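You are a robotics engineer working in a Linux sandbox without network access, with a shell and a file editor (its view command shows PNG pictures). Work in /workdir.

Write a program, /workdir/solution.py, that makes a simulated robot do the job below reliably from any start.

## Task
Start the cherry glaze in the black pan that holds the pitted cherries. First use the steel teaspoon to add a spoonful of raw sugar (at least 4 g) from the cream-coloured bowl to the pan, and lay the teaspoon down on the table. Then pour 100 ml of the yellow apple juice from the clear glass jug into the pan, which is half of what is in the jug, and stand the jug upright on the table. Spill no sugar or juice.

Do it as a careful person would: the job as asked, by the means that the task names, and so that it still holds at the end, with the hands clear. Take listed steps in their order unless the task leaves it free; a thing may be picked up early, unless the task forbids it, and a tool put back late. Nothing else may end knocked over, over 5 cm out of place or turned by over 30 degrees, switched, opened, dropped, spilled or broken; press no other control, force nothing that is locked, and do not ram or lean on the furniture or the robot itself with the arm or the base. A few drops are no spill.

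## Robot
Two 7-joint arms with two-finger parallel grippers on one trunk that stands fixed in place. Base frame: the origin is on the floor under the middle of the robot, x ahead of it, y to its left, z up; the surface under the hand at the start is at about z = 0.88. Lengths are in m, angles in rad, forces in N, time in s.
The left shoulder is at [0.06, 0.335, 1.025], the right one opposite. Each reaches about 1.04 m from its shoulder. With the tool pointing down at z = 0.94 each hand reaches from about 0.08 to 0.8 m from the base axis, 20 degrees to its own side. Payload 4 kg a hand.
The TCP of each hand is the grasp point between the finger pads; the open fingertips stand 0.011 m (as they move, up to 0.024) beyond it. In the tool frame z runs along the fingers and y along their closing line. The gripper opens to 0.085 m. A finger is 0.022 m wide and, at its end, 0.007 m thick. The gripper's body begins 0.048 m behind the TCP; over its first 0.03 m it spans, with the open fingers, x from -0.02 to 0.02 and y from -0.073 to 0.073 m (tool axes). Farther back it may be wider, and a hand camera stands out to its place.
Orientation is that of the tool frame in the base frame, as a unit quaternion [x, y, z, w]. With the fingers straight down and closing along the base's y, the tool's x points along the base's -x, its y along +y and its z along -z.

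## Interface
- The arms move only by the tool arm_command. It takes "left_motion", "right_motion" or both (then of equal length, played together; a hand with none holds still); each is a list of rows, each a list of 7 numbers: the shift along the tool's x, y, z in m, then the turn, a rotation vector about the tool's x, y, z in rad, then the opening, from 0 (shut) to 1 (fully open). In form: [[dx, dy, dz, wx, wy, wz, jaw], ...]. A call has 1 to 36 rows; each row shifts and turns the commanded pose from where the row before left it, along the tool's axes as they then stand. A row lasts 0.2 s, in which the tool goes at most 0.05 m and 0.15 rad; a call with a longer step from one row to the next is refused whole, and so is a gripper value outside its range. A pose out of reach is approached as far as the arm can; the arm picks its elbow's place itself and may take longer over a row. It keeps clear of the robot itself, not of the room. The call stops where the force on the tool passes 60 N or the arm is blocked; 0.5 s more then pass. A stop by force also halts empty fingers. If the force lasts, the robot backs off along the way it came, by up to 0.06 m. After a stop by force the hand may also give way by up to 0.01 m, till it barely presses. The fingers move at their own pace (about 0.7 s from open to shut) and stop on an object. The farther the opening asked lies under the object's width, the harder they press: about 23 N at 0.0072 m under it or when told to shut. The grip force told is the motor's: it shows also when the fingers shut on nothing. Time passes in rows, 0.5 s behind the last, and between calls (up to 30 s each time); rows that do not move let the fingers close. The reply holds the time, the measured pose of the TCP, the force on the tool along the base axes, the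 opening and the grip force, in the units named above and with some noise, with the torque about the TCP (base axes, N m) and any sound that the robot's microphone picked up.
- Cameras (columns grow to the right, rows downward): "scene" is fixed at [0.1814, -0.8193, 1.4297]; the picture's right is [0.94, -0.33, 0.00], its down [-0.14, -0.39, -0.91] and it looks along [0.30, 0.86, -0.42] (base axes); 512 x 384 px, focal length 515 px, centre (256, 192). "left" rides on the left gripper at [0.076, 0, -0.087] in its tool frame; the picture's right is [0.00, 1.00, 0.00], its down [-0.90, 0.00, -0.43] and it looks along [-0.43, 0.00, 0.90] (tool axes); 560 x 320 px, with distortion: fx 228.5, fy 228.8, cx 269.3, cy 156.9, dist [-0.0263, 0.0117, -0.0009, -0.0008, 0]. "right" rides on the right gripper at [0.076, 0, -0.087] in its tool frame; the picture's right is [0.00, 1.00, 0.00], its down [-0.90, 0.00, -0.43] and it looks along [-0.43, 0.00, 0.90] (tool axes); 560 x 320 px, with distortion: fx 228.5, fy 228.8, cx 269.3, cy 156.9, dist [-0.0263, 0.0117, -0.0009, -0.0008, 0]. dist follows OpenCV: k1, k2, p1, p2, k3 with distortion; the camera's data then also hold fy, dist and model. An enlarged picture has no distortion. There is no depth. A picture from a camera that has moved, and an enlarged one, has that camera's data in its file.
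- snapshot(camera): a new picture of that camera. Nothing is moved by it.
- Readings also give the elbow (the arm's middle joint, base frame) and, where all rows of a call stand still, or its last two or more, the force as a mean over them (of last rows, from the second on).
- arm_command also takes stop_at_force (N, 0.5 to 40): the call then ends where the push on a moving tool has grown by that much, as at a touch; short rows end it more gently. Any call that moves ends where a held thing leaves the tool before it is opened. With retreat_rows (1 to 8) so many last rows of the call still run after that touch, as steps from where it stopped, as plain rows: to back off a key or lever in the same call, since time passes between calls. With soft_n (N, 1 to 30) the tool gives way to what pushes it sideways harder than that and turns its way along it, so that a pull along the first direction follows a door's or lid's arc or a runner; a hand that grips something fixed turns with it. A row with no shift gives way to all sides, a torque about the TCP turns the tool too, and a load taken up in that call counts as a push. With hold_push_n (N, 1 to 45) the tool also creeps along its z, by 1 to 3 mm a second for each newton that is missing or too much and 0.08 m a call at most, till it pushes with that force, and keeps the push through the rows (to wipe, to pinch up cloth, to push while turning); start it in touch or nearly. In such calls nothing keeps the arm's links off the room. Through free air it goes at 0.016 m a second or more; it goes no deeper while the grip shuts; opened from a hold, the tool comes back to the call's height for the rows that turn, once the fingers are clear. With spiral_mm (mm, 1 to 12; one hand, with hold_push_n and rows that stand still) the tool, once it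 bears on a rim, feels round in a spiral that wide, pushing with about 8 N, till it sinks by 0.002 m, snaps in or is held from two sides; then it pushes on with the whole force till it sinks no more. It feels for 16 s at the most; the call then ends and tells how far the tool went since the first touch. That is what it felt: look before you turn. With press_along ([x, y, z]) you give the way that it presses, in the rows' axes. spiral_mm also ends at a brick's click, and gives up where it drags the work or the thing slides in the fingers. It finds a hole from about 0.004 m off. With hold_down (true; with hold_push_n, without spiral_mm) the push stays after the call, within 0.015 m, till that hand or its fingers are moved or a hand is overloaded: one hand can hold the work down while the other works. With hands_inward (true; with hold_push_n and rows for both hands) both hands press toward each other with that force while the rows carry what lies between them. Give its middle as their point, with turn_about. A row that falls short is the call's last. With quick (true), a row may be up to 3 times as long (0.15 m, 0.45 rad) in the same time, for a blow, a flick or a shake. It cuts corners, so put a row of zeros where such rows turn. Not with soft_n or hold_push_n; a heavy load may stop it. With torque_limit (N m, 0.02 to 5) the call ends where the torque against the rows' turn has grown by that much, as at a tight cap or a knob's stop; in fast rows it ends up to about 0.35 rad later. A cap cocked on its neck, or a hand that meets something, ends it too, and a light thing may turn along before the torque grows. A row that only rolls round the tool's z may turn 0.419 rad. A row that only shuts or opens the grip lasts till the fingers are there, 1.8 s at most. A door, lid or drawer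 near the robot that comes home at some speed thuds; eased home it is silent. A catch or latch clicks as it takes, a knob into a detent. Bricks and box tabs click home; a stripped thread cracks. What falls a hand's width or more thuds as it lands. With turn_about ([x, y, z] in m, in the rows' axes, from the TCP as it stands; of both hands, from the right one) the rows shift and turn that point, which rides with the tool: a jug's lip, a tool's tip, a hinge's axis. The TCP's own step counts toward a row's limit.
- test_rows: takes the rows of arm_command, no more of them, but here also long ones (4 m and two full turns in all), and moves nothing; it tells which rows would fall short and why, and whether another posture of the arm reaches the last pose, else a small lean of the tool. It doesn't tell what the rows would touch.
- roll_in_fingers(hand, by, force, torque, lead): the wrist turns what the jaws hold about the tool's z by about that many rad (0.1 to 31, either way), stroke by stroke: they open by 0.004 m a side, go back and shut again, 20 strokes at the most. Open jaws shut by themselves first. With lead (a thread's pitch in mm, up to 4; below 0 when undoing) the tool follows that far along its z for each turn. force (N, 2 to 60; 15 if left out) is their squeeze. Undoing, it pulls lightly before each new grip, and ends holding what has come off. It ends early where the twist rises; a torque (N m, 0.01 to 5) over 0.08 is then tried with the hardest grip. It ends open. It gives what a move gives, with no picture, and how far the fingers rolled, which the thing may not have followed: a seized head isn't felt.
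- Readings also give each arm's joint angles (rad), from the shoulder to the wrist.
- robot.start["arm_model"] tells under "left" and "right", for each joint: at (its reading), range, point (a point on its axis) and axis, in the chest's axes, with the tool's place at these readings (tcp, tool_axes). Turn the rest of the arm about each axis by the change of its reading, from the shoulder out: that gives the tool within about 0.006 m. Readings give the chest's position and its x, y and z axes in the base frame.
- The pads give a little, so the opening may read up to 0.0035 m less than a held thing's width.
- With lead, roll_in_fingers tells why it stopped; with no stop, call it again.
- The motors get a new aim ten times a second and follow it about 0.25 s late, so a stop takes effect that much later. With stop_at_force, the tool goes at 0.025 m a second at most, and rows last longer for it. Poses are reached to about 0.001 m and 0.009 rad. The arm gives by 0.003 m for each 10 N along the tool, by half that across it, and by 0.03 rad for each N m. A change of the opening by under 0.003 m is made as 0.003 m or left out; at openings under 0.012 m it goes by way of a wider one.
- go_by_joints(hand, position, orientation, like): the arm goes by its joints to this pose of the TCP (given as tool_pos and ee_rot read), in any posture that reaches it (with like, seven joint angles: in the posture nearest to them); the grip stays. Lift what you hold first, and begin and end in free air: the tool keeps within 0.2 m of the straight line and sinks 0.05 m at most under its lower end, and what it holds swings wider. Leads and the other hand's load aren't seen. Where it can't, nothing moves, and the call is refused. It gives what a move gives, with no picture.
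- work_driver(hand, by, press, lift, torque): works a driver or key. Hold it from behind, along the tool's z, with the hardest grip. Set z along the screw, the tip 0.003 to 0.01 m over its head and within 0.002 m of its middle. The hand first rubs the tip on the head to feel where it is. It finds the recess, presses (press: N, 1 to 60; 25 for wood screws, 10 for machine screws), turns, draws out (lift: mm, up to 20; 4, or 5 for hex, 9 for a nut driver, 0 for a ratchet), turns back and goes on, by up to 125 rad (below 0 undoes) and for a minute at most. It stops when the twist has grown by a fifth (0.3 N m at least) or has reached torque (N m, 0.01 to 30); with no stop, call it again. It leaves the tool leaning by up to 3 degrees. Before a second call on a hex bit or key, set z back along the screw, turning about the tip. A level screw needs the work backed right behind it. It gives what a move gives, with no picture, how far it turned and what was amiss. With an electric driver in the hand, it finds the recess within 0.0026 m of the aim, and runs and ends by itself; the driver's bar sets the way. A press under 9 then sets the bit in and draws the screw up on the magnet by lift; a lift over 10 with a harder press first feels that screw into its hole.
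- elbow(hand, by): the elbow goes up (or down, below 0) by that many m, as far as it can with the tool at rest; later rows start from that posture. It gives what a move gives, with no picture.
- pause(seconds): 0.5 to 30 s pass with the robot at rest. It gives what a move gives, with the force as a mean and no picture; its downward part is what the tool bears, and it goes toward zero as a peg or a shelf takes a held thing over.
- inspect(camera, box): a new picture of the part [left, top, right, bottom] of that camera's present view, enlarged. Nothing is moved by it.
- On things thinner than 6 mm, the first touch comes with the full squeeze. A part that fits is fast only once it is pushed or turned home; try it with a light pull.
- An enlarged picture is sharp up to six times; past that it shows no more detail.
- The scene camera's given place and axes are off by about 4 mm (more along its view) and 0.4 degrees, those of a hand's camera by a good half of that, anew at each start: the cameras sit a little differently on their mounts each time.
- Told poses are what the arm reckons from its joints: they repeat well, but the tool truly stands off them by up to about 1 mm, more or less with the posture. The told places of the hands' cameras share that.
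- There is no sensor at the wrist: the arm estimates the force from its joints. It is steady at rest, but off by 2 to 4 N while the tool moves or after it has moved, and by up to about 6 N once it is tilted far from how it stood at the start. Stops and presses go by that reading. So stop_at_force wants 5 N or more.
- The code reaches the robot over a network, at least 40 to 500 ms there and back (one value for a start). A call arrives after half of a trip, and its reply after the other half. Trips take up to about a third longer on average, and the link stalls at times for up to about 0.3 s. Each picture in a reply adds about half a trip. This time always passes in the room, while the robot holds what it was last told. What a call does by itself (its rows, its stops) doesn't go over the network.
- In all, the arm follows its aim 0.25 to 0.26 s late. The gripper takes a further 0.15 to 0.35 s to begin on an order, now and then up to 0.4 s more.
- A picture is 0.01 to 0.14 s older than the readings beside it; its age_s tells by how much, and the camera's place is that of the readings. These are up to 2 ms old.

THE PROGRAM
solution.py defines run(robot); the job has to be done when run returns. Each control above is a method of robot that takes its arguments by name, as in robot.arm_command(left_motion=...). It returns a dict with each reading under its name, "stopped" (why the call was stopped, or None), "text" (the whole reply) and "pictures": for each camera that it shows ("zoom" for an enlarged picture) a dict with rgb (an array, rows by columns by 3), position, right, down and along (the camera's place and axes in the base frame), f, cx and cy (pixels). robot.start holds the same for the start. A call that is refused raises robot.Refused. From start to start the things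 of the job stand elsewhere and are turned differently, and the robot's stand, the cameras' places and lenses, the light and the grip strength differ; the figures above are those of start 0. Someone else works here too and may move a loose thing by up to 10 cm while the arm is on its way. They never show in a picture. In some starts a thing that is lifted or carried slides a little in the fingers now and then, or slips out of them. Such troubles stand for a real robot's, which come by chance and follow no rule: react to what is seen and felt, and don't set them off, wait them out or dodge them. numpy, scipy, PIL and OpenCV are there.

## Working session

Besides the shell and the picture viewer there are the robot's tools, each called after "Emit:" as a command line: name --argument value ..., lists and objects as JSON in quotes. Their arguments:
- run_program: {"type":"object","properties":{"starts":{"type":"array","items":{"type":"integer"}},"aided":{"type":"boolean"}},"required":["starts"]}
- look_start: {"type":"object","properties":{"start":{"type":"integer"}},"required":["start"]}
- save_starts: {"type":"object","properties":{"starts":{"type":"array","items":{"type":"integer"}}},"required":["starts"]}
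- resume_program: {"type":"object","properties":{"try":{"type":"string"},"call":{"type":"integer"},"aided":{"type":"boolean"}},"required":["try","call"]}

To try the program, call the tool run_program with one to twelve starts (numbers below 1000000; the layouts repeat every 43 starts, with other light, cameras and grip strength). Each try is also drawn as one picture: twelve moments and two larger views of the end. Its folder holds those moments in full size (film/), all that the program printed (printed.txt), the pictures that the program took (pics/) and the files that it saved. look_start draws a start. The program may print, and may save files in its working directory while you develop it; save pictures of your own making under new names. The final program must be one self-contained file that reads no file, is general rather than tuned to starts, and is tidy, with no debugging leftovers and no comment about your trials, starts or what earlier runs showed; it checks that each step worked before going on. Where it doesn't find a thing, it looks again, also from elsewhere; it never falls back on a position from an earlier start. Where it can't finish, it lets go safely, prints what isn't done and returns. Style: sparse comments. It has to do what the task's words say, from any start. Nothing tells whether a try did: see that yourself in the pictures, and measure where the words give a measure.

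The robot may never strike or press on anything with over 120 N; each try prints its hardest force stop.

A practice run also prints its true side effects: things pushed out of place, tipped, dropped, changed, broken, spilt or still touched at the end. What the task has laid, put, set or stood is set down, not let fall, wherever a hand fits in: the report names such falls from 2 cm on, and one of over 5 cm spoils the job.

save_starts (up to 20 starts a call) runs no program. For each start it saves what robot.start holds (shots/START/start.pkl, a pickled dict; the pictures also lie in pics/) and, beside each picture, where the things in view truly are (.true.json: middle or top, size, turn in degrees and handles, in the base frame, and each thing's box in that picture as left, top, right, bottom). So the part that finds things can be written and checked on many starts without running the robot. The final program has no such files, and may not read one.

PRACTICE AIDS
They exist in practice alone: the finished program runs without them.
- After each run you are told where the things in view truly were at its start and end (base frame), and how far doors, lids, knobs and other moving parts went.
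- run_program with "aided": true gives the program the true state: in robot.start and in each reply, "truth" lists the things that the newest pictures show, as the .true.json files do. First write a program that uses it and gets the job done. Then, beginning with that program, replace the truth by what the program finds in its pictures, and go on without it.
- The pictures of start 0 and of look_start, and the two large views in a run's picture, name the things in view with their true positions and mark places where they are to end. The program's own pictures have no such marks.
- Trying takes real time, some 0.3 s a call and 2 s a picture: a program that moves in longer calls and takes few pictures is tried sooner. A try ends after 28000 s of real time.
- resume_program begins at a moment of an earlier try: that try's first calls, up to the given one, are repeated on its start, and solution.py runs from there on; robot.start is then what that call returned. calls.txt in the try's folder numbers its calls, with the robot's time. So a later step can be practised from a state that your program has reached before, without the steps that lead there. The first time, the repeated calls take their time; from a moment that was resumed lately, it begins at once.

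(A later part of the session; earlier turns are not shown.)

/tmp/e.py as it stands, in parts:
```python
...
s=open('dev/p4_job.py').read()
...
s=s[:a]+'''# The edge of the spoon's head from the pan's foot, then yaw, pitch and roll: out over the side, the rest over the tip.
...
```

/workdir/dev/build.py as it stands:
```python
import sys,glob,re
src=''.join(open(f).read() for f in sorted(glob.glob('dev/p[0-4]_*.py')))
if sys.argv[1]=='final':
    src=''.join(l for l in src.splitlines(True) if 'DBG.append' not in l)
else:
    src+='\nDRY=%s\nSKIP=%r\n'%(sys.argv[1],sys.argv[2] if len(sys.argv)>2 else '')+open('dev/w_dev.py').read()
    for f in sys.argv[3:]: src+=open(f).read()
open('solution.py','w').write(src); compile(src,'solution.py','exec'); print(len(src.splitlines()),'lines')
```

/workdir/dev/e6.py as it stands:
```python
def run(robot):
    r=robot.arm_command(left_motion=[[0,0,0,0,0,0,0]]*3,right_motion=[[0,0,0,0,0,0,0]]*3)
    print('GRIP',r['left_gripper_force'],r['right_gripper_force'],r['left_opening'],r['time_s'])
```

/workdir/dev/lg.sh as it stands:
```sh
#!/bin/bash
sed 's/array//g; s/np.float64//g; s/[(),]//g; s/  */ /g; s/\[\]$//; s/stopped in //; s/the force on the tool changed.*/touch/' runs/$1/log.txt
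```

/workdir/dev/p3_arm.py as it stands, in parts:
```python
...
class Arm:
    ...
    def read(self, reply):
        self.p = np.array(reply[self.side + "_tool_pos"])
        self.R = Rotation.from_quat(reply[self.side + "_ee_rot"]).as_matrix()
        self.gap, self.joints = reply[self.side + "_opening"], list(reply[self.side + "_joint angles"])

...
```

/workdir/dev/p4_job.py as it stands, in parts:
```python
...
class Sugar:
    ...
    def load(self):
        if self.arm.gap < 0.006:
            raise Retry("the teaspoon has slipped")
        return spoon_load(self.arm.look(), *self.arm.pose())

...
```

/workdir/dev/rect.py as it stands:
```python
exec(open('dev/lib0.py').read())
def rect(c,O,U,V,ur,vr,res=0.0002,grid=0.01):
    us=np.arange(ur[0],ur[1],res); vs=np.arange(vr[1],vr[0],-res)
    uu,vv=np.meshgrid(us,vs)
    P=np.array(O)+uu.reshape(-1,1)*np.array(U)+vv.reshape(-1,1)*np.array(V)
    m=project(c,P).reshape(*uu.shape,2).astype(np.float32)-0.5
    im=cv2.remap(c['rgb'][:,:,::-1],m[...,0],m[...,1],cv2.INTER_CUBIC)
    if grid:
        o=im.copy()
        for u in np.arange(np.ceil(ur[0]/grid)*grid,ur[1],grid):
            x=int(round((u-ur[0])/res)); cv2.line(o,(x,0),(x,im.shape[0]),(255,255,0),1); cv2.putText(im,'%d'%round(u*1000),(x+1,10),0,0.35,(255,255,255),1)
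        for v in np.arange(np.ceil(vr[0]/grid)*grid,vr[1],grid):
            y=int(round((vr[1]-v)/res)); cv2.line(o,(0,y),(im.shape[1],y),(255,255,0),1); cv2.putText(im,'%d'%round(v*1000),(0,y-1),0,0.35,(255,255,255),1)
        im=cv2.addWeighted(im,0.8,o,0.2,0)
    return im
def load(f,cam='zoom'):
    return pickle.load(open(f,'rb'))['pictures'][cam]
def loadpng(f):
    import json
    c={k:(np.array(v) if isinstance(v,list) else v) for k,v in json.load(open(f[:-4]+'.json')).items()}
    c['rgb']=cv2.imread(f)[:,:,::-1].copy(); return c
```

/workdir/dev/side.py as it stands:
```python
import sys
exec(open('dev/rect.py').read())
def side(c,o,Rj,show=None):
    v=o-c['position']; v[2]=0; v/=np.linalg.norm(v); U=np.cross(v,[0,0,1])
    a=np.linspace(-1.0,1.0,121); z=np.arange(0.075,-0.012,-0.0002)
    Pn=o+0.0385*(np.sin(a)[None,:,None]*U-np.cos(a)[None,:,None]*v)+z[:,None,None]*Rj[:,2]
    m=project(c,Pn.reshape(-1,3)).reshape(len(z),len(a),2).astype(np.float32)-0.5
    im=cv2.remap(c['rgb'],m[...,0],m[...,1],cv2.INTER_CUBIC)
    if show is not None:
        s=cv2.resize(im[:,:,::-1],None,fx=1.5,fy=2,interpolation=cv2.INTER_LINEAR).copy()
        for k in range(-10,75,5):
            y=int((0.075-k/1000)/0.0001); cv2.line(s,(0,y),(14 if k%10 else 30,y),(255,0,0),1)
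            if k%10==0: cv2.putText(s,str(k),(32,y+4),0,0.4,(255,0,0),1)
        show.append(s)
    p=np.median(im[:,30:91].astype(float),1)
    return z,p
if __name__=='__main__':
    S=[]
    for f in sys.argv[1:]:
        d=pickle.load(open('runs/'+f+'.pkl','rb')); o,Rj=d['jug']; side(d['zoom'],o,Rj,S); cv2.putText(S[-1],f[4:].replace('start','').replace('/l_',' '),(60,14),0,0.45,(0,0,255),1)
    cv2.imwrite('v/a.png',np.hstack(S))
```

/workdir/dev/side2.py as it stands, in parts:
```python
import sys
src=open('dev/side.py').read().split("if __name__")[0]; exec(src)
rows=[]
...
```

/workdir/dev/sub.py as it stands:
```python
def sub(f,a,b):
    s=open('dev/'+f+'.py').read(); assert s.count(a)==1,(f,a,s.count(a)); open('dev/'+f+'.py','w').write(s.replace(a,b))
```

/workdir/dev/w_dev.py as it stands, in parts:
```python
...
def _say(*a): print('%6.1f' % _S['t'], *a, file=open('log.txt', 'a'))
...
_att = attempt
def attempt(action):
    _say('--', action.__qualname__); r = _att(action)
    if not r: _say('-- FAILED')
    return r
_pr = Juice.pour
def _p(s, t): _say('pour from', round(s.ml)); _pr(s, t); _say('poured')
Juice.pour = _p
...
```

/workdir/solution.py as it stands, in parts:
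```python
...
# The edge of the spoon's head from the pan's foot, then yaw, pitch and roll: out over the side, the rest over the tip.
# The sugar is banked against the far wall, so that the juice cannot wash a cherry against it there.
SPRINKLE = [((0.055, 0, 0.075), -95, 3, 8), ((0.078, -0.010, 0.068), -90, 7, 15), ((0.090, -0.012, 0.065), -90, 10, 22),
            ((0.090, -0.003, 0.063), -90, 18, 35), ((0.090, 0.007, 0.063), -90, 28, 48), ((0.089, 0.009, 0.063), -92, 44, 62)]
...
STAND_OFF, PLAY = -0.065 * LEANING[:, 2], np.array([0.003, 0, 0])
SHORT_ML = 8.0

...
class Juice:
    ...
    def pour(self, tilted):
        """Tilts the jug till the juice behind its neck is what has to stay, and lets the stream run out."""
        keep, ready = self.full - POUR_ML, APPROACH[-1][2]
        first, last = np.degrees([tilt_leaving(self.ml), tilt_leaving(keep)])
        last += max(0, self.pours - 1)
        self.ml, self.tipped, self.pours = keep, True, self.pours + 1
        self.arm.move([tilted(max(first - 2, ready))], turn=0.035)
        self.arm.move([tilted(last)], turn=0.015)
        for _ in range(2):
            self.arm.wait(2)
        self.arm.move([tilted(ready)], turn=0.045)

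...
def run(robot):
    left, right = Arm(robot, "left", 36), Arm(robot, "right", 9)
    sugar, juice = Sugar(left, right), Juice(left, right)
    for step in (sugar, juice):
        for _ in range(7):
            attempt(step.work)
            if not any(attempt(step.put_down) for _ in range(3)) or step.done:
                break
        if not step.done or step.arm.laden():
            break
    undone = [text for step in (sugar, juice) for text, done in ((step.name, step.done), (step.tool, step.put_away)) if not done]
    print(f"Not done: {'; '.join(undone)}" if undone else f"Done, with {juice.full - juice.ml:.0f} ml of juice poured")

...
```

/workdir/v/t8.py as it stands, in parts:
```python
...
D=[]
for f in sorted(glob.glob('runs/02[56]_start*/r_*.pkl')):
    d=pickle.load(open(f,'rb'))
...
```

View /workdir/v/a.png

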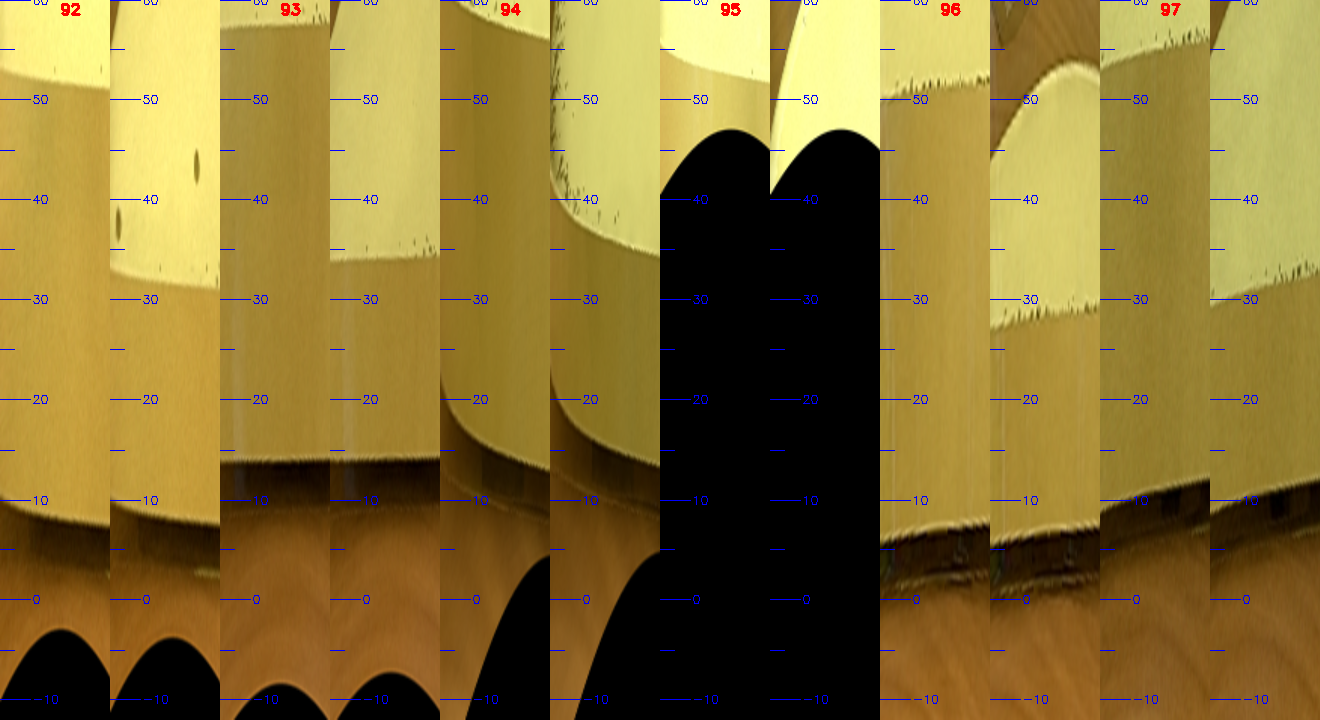

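```bash
cd /workdir && cat > v/t14.py <<'EOF'
import sys,glob,re
exec(open('dev/side.py').read().split("if __name__")[0])
def depth(f):
    d=pickle.load(open(f,'rb')); o,Rj=d['jug']; z,p=side(d['zoom'],o,Rj); g=np.log(p[:,1]+4); dg=np.convolve(g,[1,1,1,0,-1,-1,-1],'same'); dg[:4]=dg[-4:]=0
    ok=p.sum(1)>10; ok=np.convolve(ok,np.ones(15),'same')>14.5
    lo=np.where((z<0.02)&ok,-dg,0); i=lo.argmax()
    hi=np.where((z>z[i]+0.014)&(z<z[i]+(0.05 if f.endswith('a.pkl') else 0.03))&ok,-dg,0); j=hi.argmax()
    return (z[j]-z[i])*1000 if lo[i]>0.3 else np.nan
for r in sys.argv[1:]:
    r='runs/'+r; log=open(r+'/log.txt').read()
    a,b=(depth(r+'/side_%s.pkl'%t) if os.path.exists(r+'/side_%s.pkl'%t) else np.nan for t in 'ab')
    pr=re.findall(r'with (\d+) ml',open(r+'/printed.txt').read())
    fs=sorted(glob.glob(r+'/r_*.pkl')); st=pickle.load(open(fs[-2],'rb'))['state']
    L=[re.sub(r'array|np.float64|[(),\[\]]','',l) for l in log.splitlines()]
    k=[i for i,l in enumerate(L) if 'pour from' in l][-1]
    f=lambda l:' '.join(l.split()[3:])[:52]
    print(r[5:],'%.1f %.1f true %.0f'%(a,b,(43.6-b)/43.6*200),'gauge',pr,'F %.1f'%st['right_gripper_force'],'dt %.1f'%(float(L[k+1].split()[0])-float(L[k].split()[0])),'|',f(L[k-1]),'|',f(L[k+3]))
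EOF
sed -i 's/^import sys,glob,re/import sys,glob,re,os/' v/t14.py; python3 v/t14.py $(cd runs; ls -d 029_* 032_*)
```

```text
029_start86 43.8 21.4 true 102 gauge ['101'] F 31.5 dt 17.3 | 48 -0.3 0.1 1.5 -0.2 'true' 0.2 0.1 -0.3 -0.2 1.0 0. | 30 0.7 0.2 -1.8 0.1 'true' 0.6 0. -0.8 -0.1 1.0 1.0
029_start87 nan nan true nan gauge ['106'] F 43.4 dt 18.1 | 48 -0.9 -0.2 1.3 -0.4 'true' 0.1 -0.5 0.5 -0.2 1.0 0 | 30 0.1 0.1 -3.5 0.6 'true' 0. 0.6 0.3 -0.0 0.97 0.9
029_start88 44.2 22.2 true 98 gauge ['96'] F 24.5 dt 16.9 | 48 -0.5 0.5 0.6 0.2 'true' 0.9 0.9 -0.3 -0.3 1.0 0.0 | 30 -0.1 0.4 -3.1 -0.3 'true' 0.2 1.3 0.1 0.0 1.0 2.3
029_start89 42.2 20.8 true 105 gauge ['104'] F 44.2 dt 17.7 | 48 -0.5 0.5 1.6 0.6 'true' 0.7 -0.2 0.2 -0.0 1.0 0.0 | 30 -0.2 -0.1 -2.3 0.4 'true' 1. 0.2 -0.1 -0.3 0.98 2
029_start90 43.8 21.8 true 100 gauge ['102'] F 34.6 dt 16.4 | 48 -0.6 -0.3 1.7 0.0 'true' 1.5 -0.1 0.1 0.1 1.0 0.0 | 30 0.3 -0.1 -3.1 -0.1 'true' 1.2 -0.1 -0.3 0.0 1.0 3
029_start91 nan nan true nan gauge ['103'] F 40.0 dt 16.6 | 48 -0.8 -0. 1.6 0.0 'true' 0.3 -1.1 -0.2 -0.2 1.0 0. | 30 -0.2 0.2 -2.8 -0.1 'true' 0.6 -1.1 -0.7 -0.2 1.0 
032_start100 41.6 19.6 true 110 gauge ['102'] F 31.4 dt 16.2 | 48 -0.9 0.3 0.6 0.4 'true' 0.5 0. -0.6 -0.2 1.0 0.0 | 30 -0.3 0.3 -4.6 0.2 'true' 0.1 1.3 -0.3 -0.5 0.98 3
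032_start101 nan nan true nan gauge ['99'] F 37.7 dt 18.3 | 48 -0.5 -0.1 -0.2 -0.3 'true' 0.2 1.2 -0.5 -0.8 1.0  | 30 0.6 0.3 -3.4 0.1 'true' 0.9 -0.2 -0.9 -0.1 1.0 7.
032_start102 44.0 nan true nan gauge ['107'] F 23.1 dt 16.7 | 48 -0.7 -0.4 0.9 -0.3 'true' 2.5 0.1 -1.6 -0.9 1.0 0 | 30 4.5 -0.1 -6.4 -2.8 'true' 6.9 0.7 -3.9 -4.0 1.0 -
032_start103 nan 22.0 true 99 gauge ['108'] F 35.0 dt 16.5 | 48 -0.5 0. 0.6 -0.2 'true' 1.3 1.1 -0.6 0.1 1.0 0.0 | 30 0.1 0.1 -4.9 -0.1 'true' 1.3 0.9 -1. -0.2 1.0 -0.
032_start92 44.0 24.0 true 90 gauge ['93'] F 19.5 dt 15.7 | 48 -0.4 0.1 2.5 0.7 'true' 1.8 0.9 0.5 0.1 1.0 0.0 | 30 3.4 -0.2 4.3 -2.3 'true' 4.1 1.1 2.6 -2.9 0.99 0.
032_start93 43.8 20.4 true 106 gauge ['112'] F 25.1 dt 15.9 | 48 -0.8 0.2 0.3 0.2 'true' 0.5 0.2 -1.7 0.8 1.0 0.0 | 30 -0.1 -0.4 -3.5 0.1 'true' 0.2 -0.4 -0.9 0.2 1.0 -
032_start94 43.0 21.0 true 104 gauge ['102'] F 36.9 dt 15.8 | 48 -0.7 -0.2 1.2 -0.1 'true' 2. 0.9 0. -0.1 1.0 0.0 | 30 0.1 -0.4 -2.6 0.2 'true' 1.4 0.6 -0.2 -0.0 1.0 2.
032_start95 nan nan true nan gauge ['105'] F 33.6 dt 15.9 | 48 -1.3 -0. 2.6 0.1 'true' 0.7 -0.3 -0.6 -0.1 1.0 0. | 30 -0.7 0.4 -0.9 0.2 'true' 0.6 -0.7 -0.2 -0.1 0.99 
032_start96 44.6 22.2 true 98 gauge ['102'] F 24.1 dt 18.7 | 48 -1. -0.2 1. 0.4 'true' 0.8 -0.5 -0.1 -0.4 1.0 0.0 | 30 0.4 0.3 -3.4 0.4 'true' 1.2 -0.1 -0.2 -0.0 0.98 4
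032_start97 44.8 21.2 true 103 gauge ['103'] F 36.8 dt 19.6 | 48 -1.7 0.7 1.2 0.3 'true' 0.8 1. -0.7 0.1 1.0 0.0 | 30 -0.8 0.6 -2.7 0.4 'true' 1. 0.7 -0.4 0.2 1.0 -1.6
032_start98 45.6 22.6 true 96 gauge ['107'] F 38.1 dt 15.7 | 48 -0.8 -0.8 1. 0.1 'true' 1.4 0.4 -0.4 -0.1 1.0 0.0 | 30 -0.2 0. -3. 0.4 'true' 1.1 0.8 -0.5 -0.1 1.0 1.3
032_start99 44.4 21.6 true 101 gauge ['103'] F 39.0 dt 17.7 | 48 -1.1 0. 1.3 0.0 'true' 1. 0.5 -0.5 0.4 1.0 0.0 | 30 -0.2 0.1 -2.9 0.1 'true' 0.4 0.2 0.1 -0.4 0.99 1.
```

```bash
cd /workdir && dev/lg.sh 032_start102 | cut -c1-150 | sed -n '/Juice.work/,$p'; dev/lg.sh 032_start96 | cut -c1-130 | sed '/Juice.work/,$d'
```

```text
 130.0 -- Juice.work
 134.0 #018 find_juice [ 1.8 -3.6] [0.94 0.95]
 137.4 #019 find_juice [ 1. -5.5] [0.5 0.81]
 137.4 #020 find_jug_handle 88 90.0 [0.13 0.04]
 142.2 #021 juice_level [-0.2 -2.4] 46.3 
 142.2 #022 find_pan [-1.5 3.7] [0.78 1.0]
 142.2 #022 find_pan_handle 270 
 147.9 grip right 0 0.0113 z 1.2
 147.9 #023 juice_level [ 0.2 -2.6] 46.4 
 151.9 #024 jug_in_hand 0 [ 0.3 -0.6 2.2] -0.0 'true' [ 0.7 1.1 -0.1] -0.2 [0.99 0.0]
 156.9 #025 jug_in_hand 0 [ -8.4 0.6 -16. ] 0.0 'true' [ -5.9 1.5 -14.9] 7.5 [1.0 -0.0]
 156.9 -- FAILED
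 156.9 -- Juice.put_down
 158.8 stop row 4 right hand: touch
 160.7 grip right 0.6 0.0513 z 3.5
 160.7 #026 juice_level [ 0.6 -3.2] 46.2 
 162.7 -- Juice.work
 165.6 #027 find_juice [ 0.8 -3.7] [0.97 0.98]
 168.6 #028 find_juice [-0.3 -2.1] [0.89 1.0]
 168.6 #029 find_jug_handle 94 94.0 [0.19 0.09]
 173.4 #030 juice_level [-0.1 -1.7] 46.0 
 173.4 #031 find_pan [-1.6 3.6] [0.83 1.0]
 173.4 #031 find_pan_handle 270 
 179.1 grip right 0 0.0113 z 0.9
 179.1 #032 juice_level [-0.1 -1.7] 45.7 
 183.1 #033 jug_in_hand 0 [-0.4 -0.1 0.7] -0.0 'true' [ 2.1 0.5 -0.9] -0.1 [0.99 0.0]
 186.3 #034 jug_in_hand 0 [-0.6 0. 1.6] 0.0 'true' [ 1.1 0.9 -0.3] -0.1 [0.99 0.0]
 186.3 #035 find_pan [-1.6 3.6] [0.81 1.0]
 192.5 #036 jug_in_hand 30 [-0.8 0.4 0.8] 0.8 'true' [1.8 1. 0.2] -0.2 [1.0 0.0]
 196.4 #037 jug_in_hand 46 [-0.4 -0.2 0. ] -0.0 'true' [ 2.5 -0.1 -1.3] -1.0 [1.0 0.0]
 199.1 #038 jug_in_hand 48 [-0.7 -0.4 0.9] -0.3 'true' [ 2.5 0.1 -1.6] -0.9 [1.0 0.0]
 199.1 pour from 200
 215.8 poured
 215.8 -- Juice.put_down
 219.6 #039 jug_in_hand 30 [ 4.5 -0.1 -6.4] -2.8 'true' [ 6.9 0.7 -3.9] -4.0 [1.0 -5.5]
 227.1 stop row 4 right hand: touch
 229.0 grip right 0.6 0.0513 z -1.2
 229.0 #040 juice_level [ 0.1 -2.4] 19.6 
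 231.0 end
 0.0 -- Sugar.work
 7.1 #003 find_spoon [-2.8 -1.5] 0.3 0 [40.2 35.1] [0.86 1.0]
 7.1 #003 find_bowl [-5.8 1. ] [0.94 0.83]
 7.1 #003 find_pan [-3.5 4.1] [0.88 0.88]
 13.0 #004 find_spoon [-1.1 -2.2] 0.1 0 [40.4 35. ] [0.86 0.98]
 15.2 #005 camera_offset -1.1 [[-0.5 1.7]]
 15.2 #005 find_spoon None 
 19.4 #006 find_spoon [ 0.4 -2. ] 2.0 13 [39.5 29. ] [0.76 0.99]
 21.6 #007 find_spoon [-0.7 -2.2] 1.7 13 [39.4 29. ] [0.79 0.99]
 23.8 #008 camera_offset -1.8 [[-1.3 2.3]]
 23.8 #008 find_spoon [ 1.3 -2.3] 1.5 13 [39.6 29. ] [0.79 0.98]
 23.8 #008 spoon_in_hand [ 0.5 0.1 -0.2] [-16.9 0.2 -1. ] 'true' [-2.6 -0.4 0. ] 13 
 26.7 grip left 0 0.0 z 29.6
 32.5 stop row 12 left hand: touch
 35.3 #009 camera_offset -1.3 [[-0.7 1.7]]
 35.3 #009 find_spoon [ 0.8 -2.8] 0.6 0 [39.5 28.9] [0.87 0.98]
 35.3 #009 spoon_in_hand [-0.3 -0. -2.9] [-5.1 1.6 -0.3] 'true' [-2.9 0.2 0. ] 0 
 37.7 #009 find_clear_spot [44.5 19.5] [ 5. -9.4] 
 42.5 stop row 12 left hand: touch
 45.5 grip left 0 0.008 z 1.2
 50.5 #010 spoon_in_hand [ 1.4 -0.4 -2.8] [-4. 2.1 0.1] 'true' [-2.3 0.1 0.1] 1 
 57.9 #011 find_bowl [-1.1 -2.4] [1.0 0.97]
 72.4 #012 spoon_load 0.67 'true' [-4.4 0.2 -0.4] 1 
 78.3 #013 find_pan [-1.1 -2.6] [0.84 0.94]
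 78.3 #014 spoon_load 0.67 'true' [-3.3 0.1 0.3] 1 
 96.8 #015 spoon_load 0.05 'true' [-3.9 0.7 -1.2] 1 
 96.8 -- Sugar.put_down
 109.8 stop row 20 left hand: touch
 111.7 grip left 0.22 0.0184 z 0.0
 116.9 #016 find_spoon [-3.1 0.8] 1.4 0 [44.3 19.9] [0.87 1.0]
```

```bash
cd /workdir && python3 - <<'EOF'
import glob,re,pickle,numpy as np,os
F={}
for r in sorted(glob.glob('runs/02[0-9]_*')+glob.glob('runs/032_*')):
    s=int(r.split('start')[1])
    for f in sorted(glob.glob(r+'/[lr]_*.pkl')):
        if s in F: break
        try: st=pickle.load(open(f,'rb'))['state']
        except Exception: continue
        for h in ('left','right'):
            if st.get(h+'_gripper_force',0)>10 and 0.006<st[h+'_opening']<0.013: F[s]=st[h+'_gripper_force']
print(len(F),sorted(F.values()))
for r in sorted(glob.glob('runs/02[6-9]_*')+glob.glob('runs/032_*')):
    if not os.path.exists(r+'/log.txt'): continue
    out=[];held=False
    for l in open(r+'/log.txt'):
        l=re.sub(r'array|np.float64|[(),\[\]]',' ',l)
        if 'grip left 0 ' in l: held=True
        if 'grip left 0.' in l or 'Sugar.work' in l: held=False
        if held and "'true'" in l and 'spoon' in l:
            v=l.split("'true'")[1].split(); out.append('%s%s/%s'%('H' if 'in_hand' in l else 'L',v[2],v[3]))
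        if 'FAILED' in l: out.append('X')
        if 'Juice.work' in l: break
    print(r[5:],' '.join(out))
EOF
```

```text
39 [19.0, 21.6, 22.9, 22.9, 23.0, 23.1, 23.9, 25.0, 25.0, 26.5, 26.6, 26.8, 29.8, 31.7, 31.8, 32.1, 32.7, 32.9, 33.1, 33.7, 34.0, 34.4, 34.5, 34.8, 36.6, 37.1, 37.8, 37.8, 38.0, 39.2, 39.7, 39.7, 40.9, 41.4, 41.9, 42.6, 42.6, 44.0, 44.4]
026_start13 X H0.7/2 L0.6/2 L1.3/2 L0.6/2
026_start19 H-0.7/3 L-0.3/3 L0.2/3 L0.3/4
026_start22 H0.7/6 L0.7/10 L1.2/14 L3.1/87
026_start23 H0.3/1 L0.4/0 L0.9/0 L-0.1/0
026_start27 H-1.7/7 X H-0.4/2 L-0.3/2 L-0.7/2 L0.1/2
026_start28 H0.1/1 L0.3/2 L-0.3/2 L-1.1/4
026_start35 H0./8 L0.7/9 L-0.1/9 L-0./9
026_start36 X H0.1/0 L0.5/2 L0.4/2 L0.6/1
026_start41 H0.6/13 X X H0.4/13 X H0.4/11 X H0.5/14 X H0.4/12 X H-0.2/12 X
026_start5 H0.3/3 L0.3/1 L1.3/1 L-0.2/4
026_start6 X H0.4/19 X X H0.2/17 X H-0.1/17 X H-0.5/17 X H0.2/17 X
026_start9 H-1.6/4 L-0.9/3 L-1.2/3 L-0.8/4
027_start22 H-2.3/5 L1.2/3 L-1.6/7 L-2.3/8
027_start41 H0.5/8 X H0./5 X H0.4/3 L2.9/4 L0.8/3 L-1.7/7
027_start5 H0./5 H-5.4/8 X H0.4/2 L0.8/2 L0.3/3 L-1.1/5
027_start6 H0.3/2 L0.8/3 L-0.3/3 L-0.8/3
028_start0 
028_start23 
029_start86 H0.1/1 L0.3/0 L0.9/1 L0.3/0
029_start87 H0./0 L0.5/1 L-0.5/0 L-0./0
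029_start88 H-0.3/0 L0.7/1 L-0.4/1 L0./1
029_start89 H-4.9/8 X H1./2 L-0.2/2 L1.7/2 L0./2
029_start90 H0.8/1 L3.5/4 L2.8/4 L2.3/4
029_start91 H0.1/5 L0./6 L0.6/6 L0.8/7
032_start100 H-0./1 L0./1 L0.1/1 L0.2/1
032_start101 H-0.4/1 L-0.4/3 L-0.6/3 L-0.6/4
032_start102 X H0./5 H-0./3 L-0.7/3 L-1.6/6 L-1.7/6
032_start103 X H-0.2/3 L-0.6/3 L-0.1/3 L-0.5/4
032_start92 H0.1/2 L4.2/6 L4.5/6 L4.2/6
032_start93 H0.2/1 L-0.7/3 L-0.8/3 L-1./4
032_start94 H-0.5/3 L-0.4/3 L-0.4/3 L-1.1/4
032_start95 H1.2/2 L0.5/3 L1./3 L0.8/3
032_start96 H0./0 H0.1/1 L-0.4/1 L0.3/1 L-1.2/1
032_start97 H0./1 L-0.4/3 L-1.3/4 L-1.2/4
032_start98 X H-1./5 L-0.5/4 L-1./5 L-1.4/5
032_start99 H0.2/6 X H0./5 H0.9/4 L-0.3/4 L0.5/4 L0.5/4
```

```bash
cd /workdir && cat > /tmp/e.py <<'EOF'
exec(open('dev/sub.py').read())
sub('p4_job',"# The sugar is banked against the far wall, so that the juice cannot wash a cherry against it there.\n","# Banked along the far wall, the sugar keeps the juice from washing the cherries against it.\n")
sub('p4_job',"SHORT_ML = 8.0","SHORT_ML = 6.0")
sub('p4_job',"        last += max(0, self.pours - 1)\n","        last += max(0, self.pours - 1)  # short twice over: the jug gives in the fingers\n")
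sub('p4_job',"""def attempt(action):
    try:
        action()
    except Retry as trouble:""","""def attempt(robot, action):
    try:
        action()
    except (Retry, robot.Refused) as trouble:""")
sub('p4_job',"attempt(step.work)","attempt(robot, step.work)")
sub('p4_job',"attempt(step.put_down)","attempt(robot, step.put_down)")
s=open('dev/w_dev.py').read()
s=s.replace("def attempt(action):\n    _say('--', action.__qualname__); r = _att(action)","def attempt(robot, action):\n    _say('--', action.__qualname__); r = _att(robot, action)")
open('dev/w_dev.py','w').write(s)
EOF
python3 /tmp/e.py && python3 dev/build.py final && python3 -m pyflakes solution.py 2>&1 | head; grep -n -E "DBG|open\(|pickle|truth|#" solution.py | cut -c1-170; awk 'length>130' solution.py | wc -l; cp solution.py dev/final_v1.py
```

```text
900 lines
python3.13: No module named pyflakes
11:# Shapes of the things (m), each from its own foot on the table.
14:SPOON = np.array([  # along (towards the head), half width, height
23:JUG_INSIDE = np.array([[0.005, 0.039], [0.085, 0.039], [0.100, 0.037], [0.117, 0.0345], [0.135, 0.0375]])  # height, radius
25:NECK_DEPTH = 0.003  # juice that stands over the neck when the stream thins out
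26:ML_PER_M, ML_PER_M_SEEN = 4600.0, 4050.0  # from above, through the glass, the level seems to fall faster
58:# ---------------------------------------------------------------- pictures
374:    q[3] += rad(np.interp(tilt, [30, 48], [0, 0.65]))  # the jug's shoulder hides a little of the far edge
386:# ---------------------------------------------------------------- arms
388:# A hold is the tool's pose in the frame of what it holds, with x ahead and z up.
398:LEAST_YAW = {"left": rad(147), "right": rad(-147)}  # each wrist turns once round from there
531:# ---------------------------------------------------------------- sugar
534:# The spoon's tip in the bowl: past the middle, height, pitch in degrees.
536:# The edge of the spoon's head from the pan's foot, then yaw, pitch and roll: out over the side, the rest over the tip.
537:# Banked along the far wall, the sugar keeps the juice from washing the cherries against it.
694:# ---------------------------------------------------------------- juice
696:WATCH = (on_table((0.47, 0.40), 0.28), rx(rad(-30)) @ rz(np.pi))  # the left hand's view of the pan
697:# The jug on its way: its lip from the pan's middle, yaw and tilt in degrees, height of its lowest point.
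729:        self.offset = None  # where the hand's camera sees the jug, from where it is
845:        last += max(0, self.pours - 1)  # short twice over: the jug gives in the fingers
2
```

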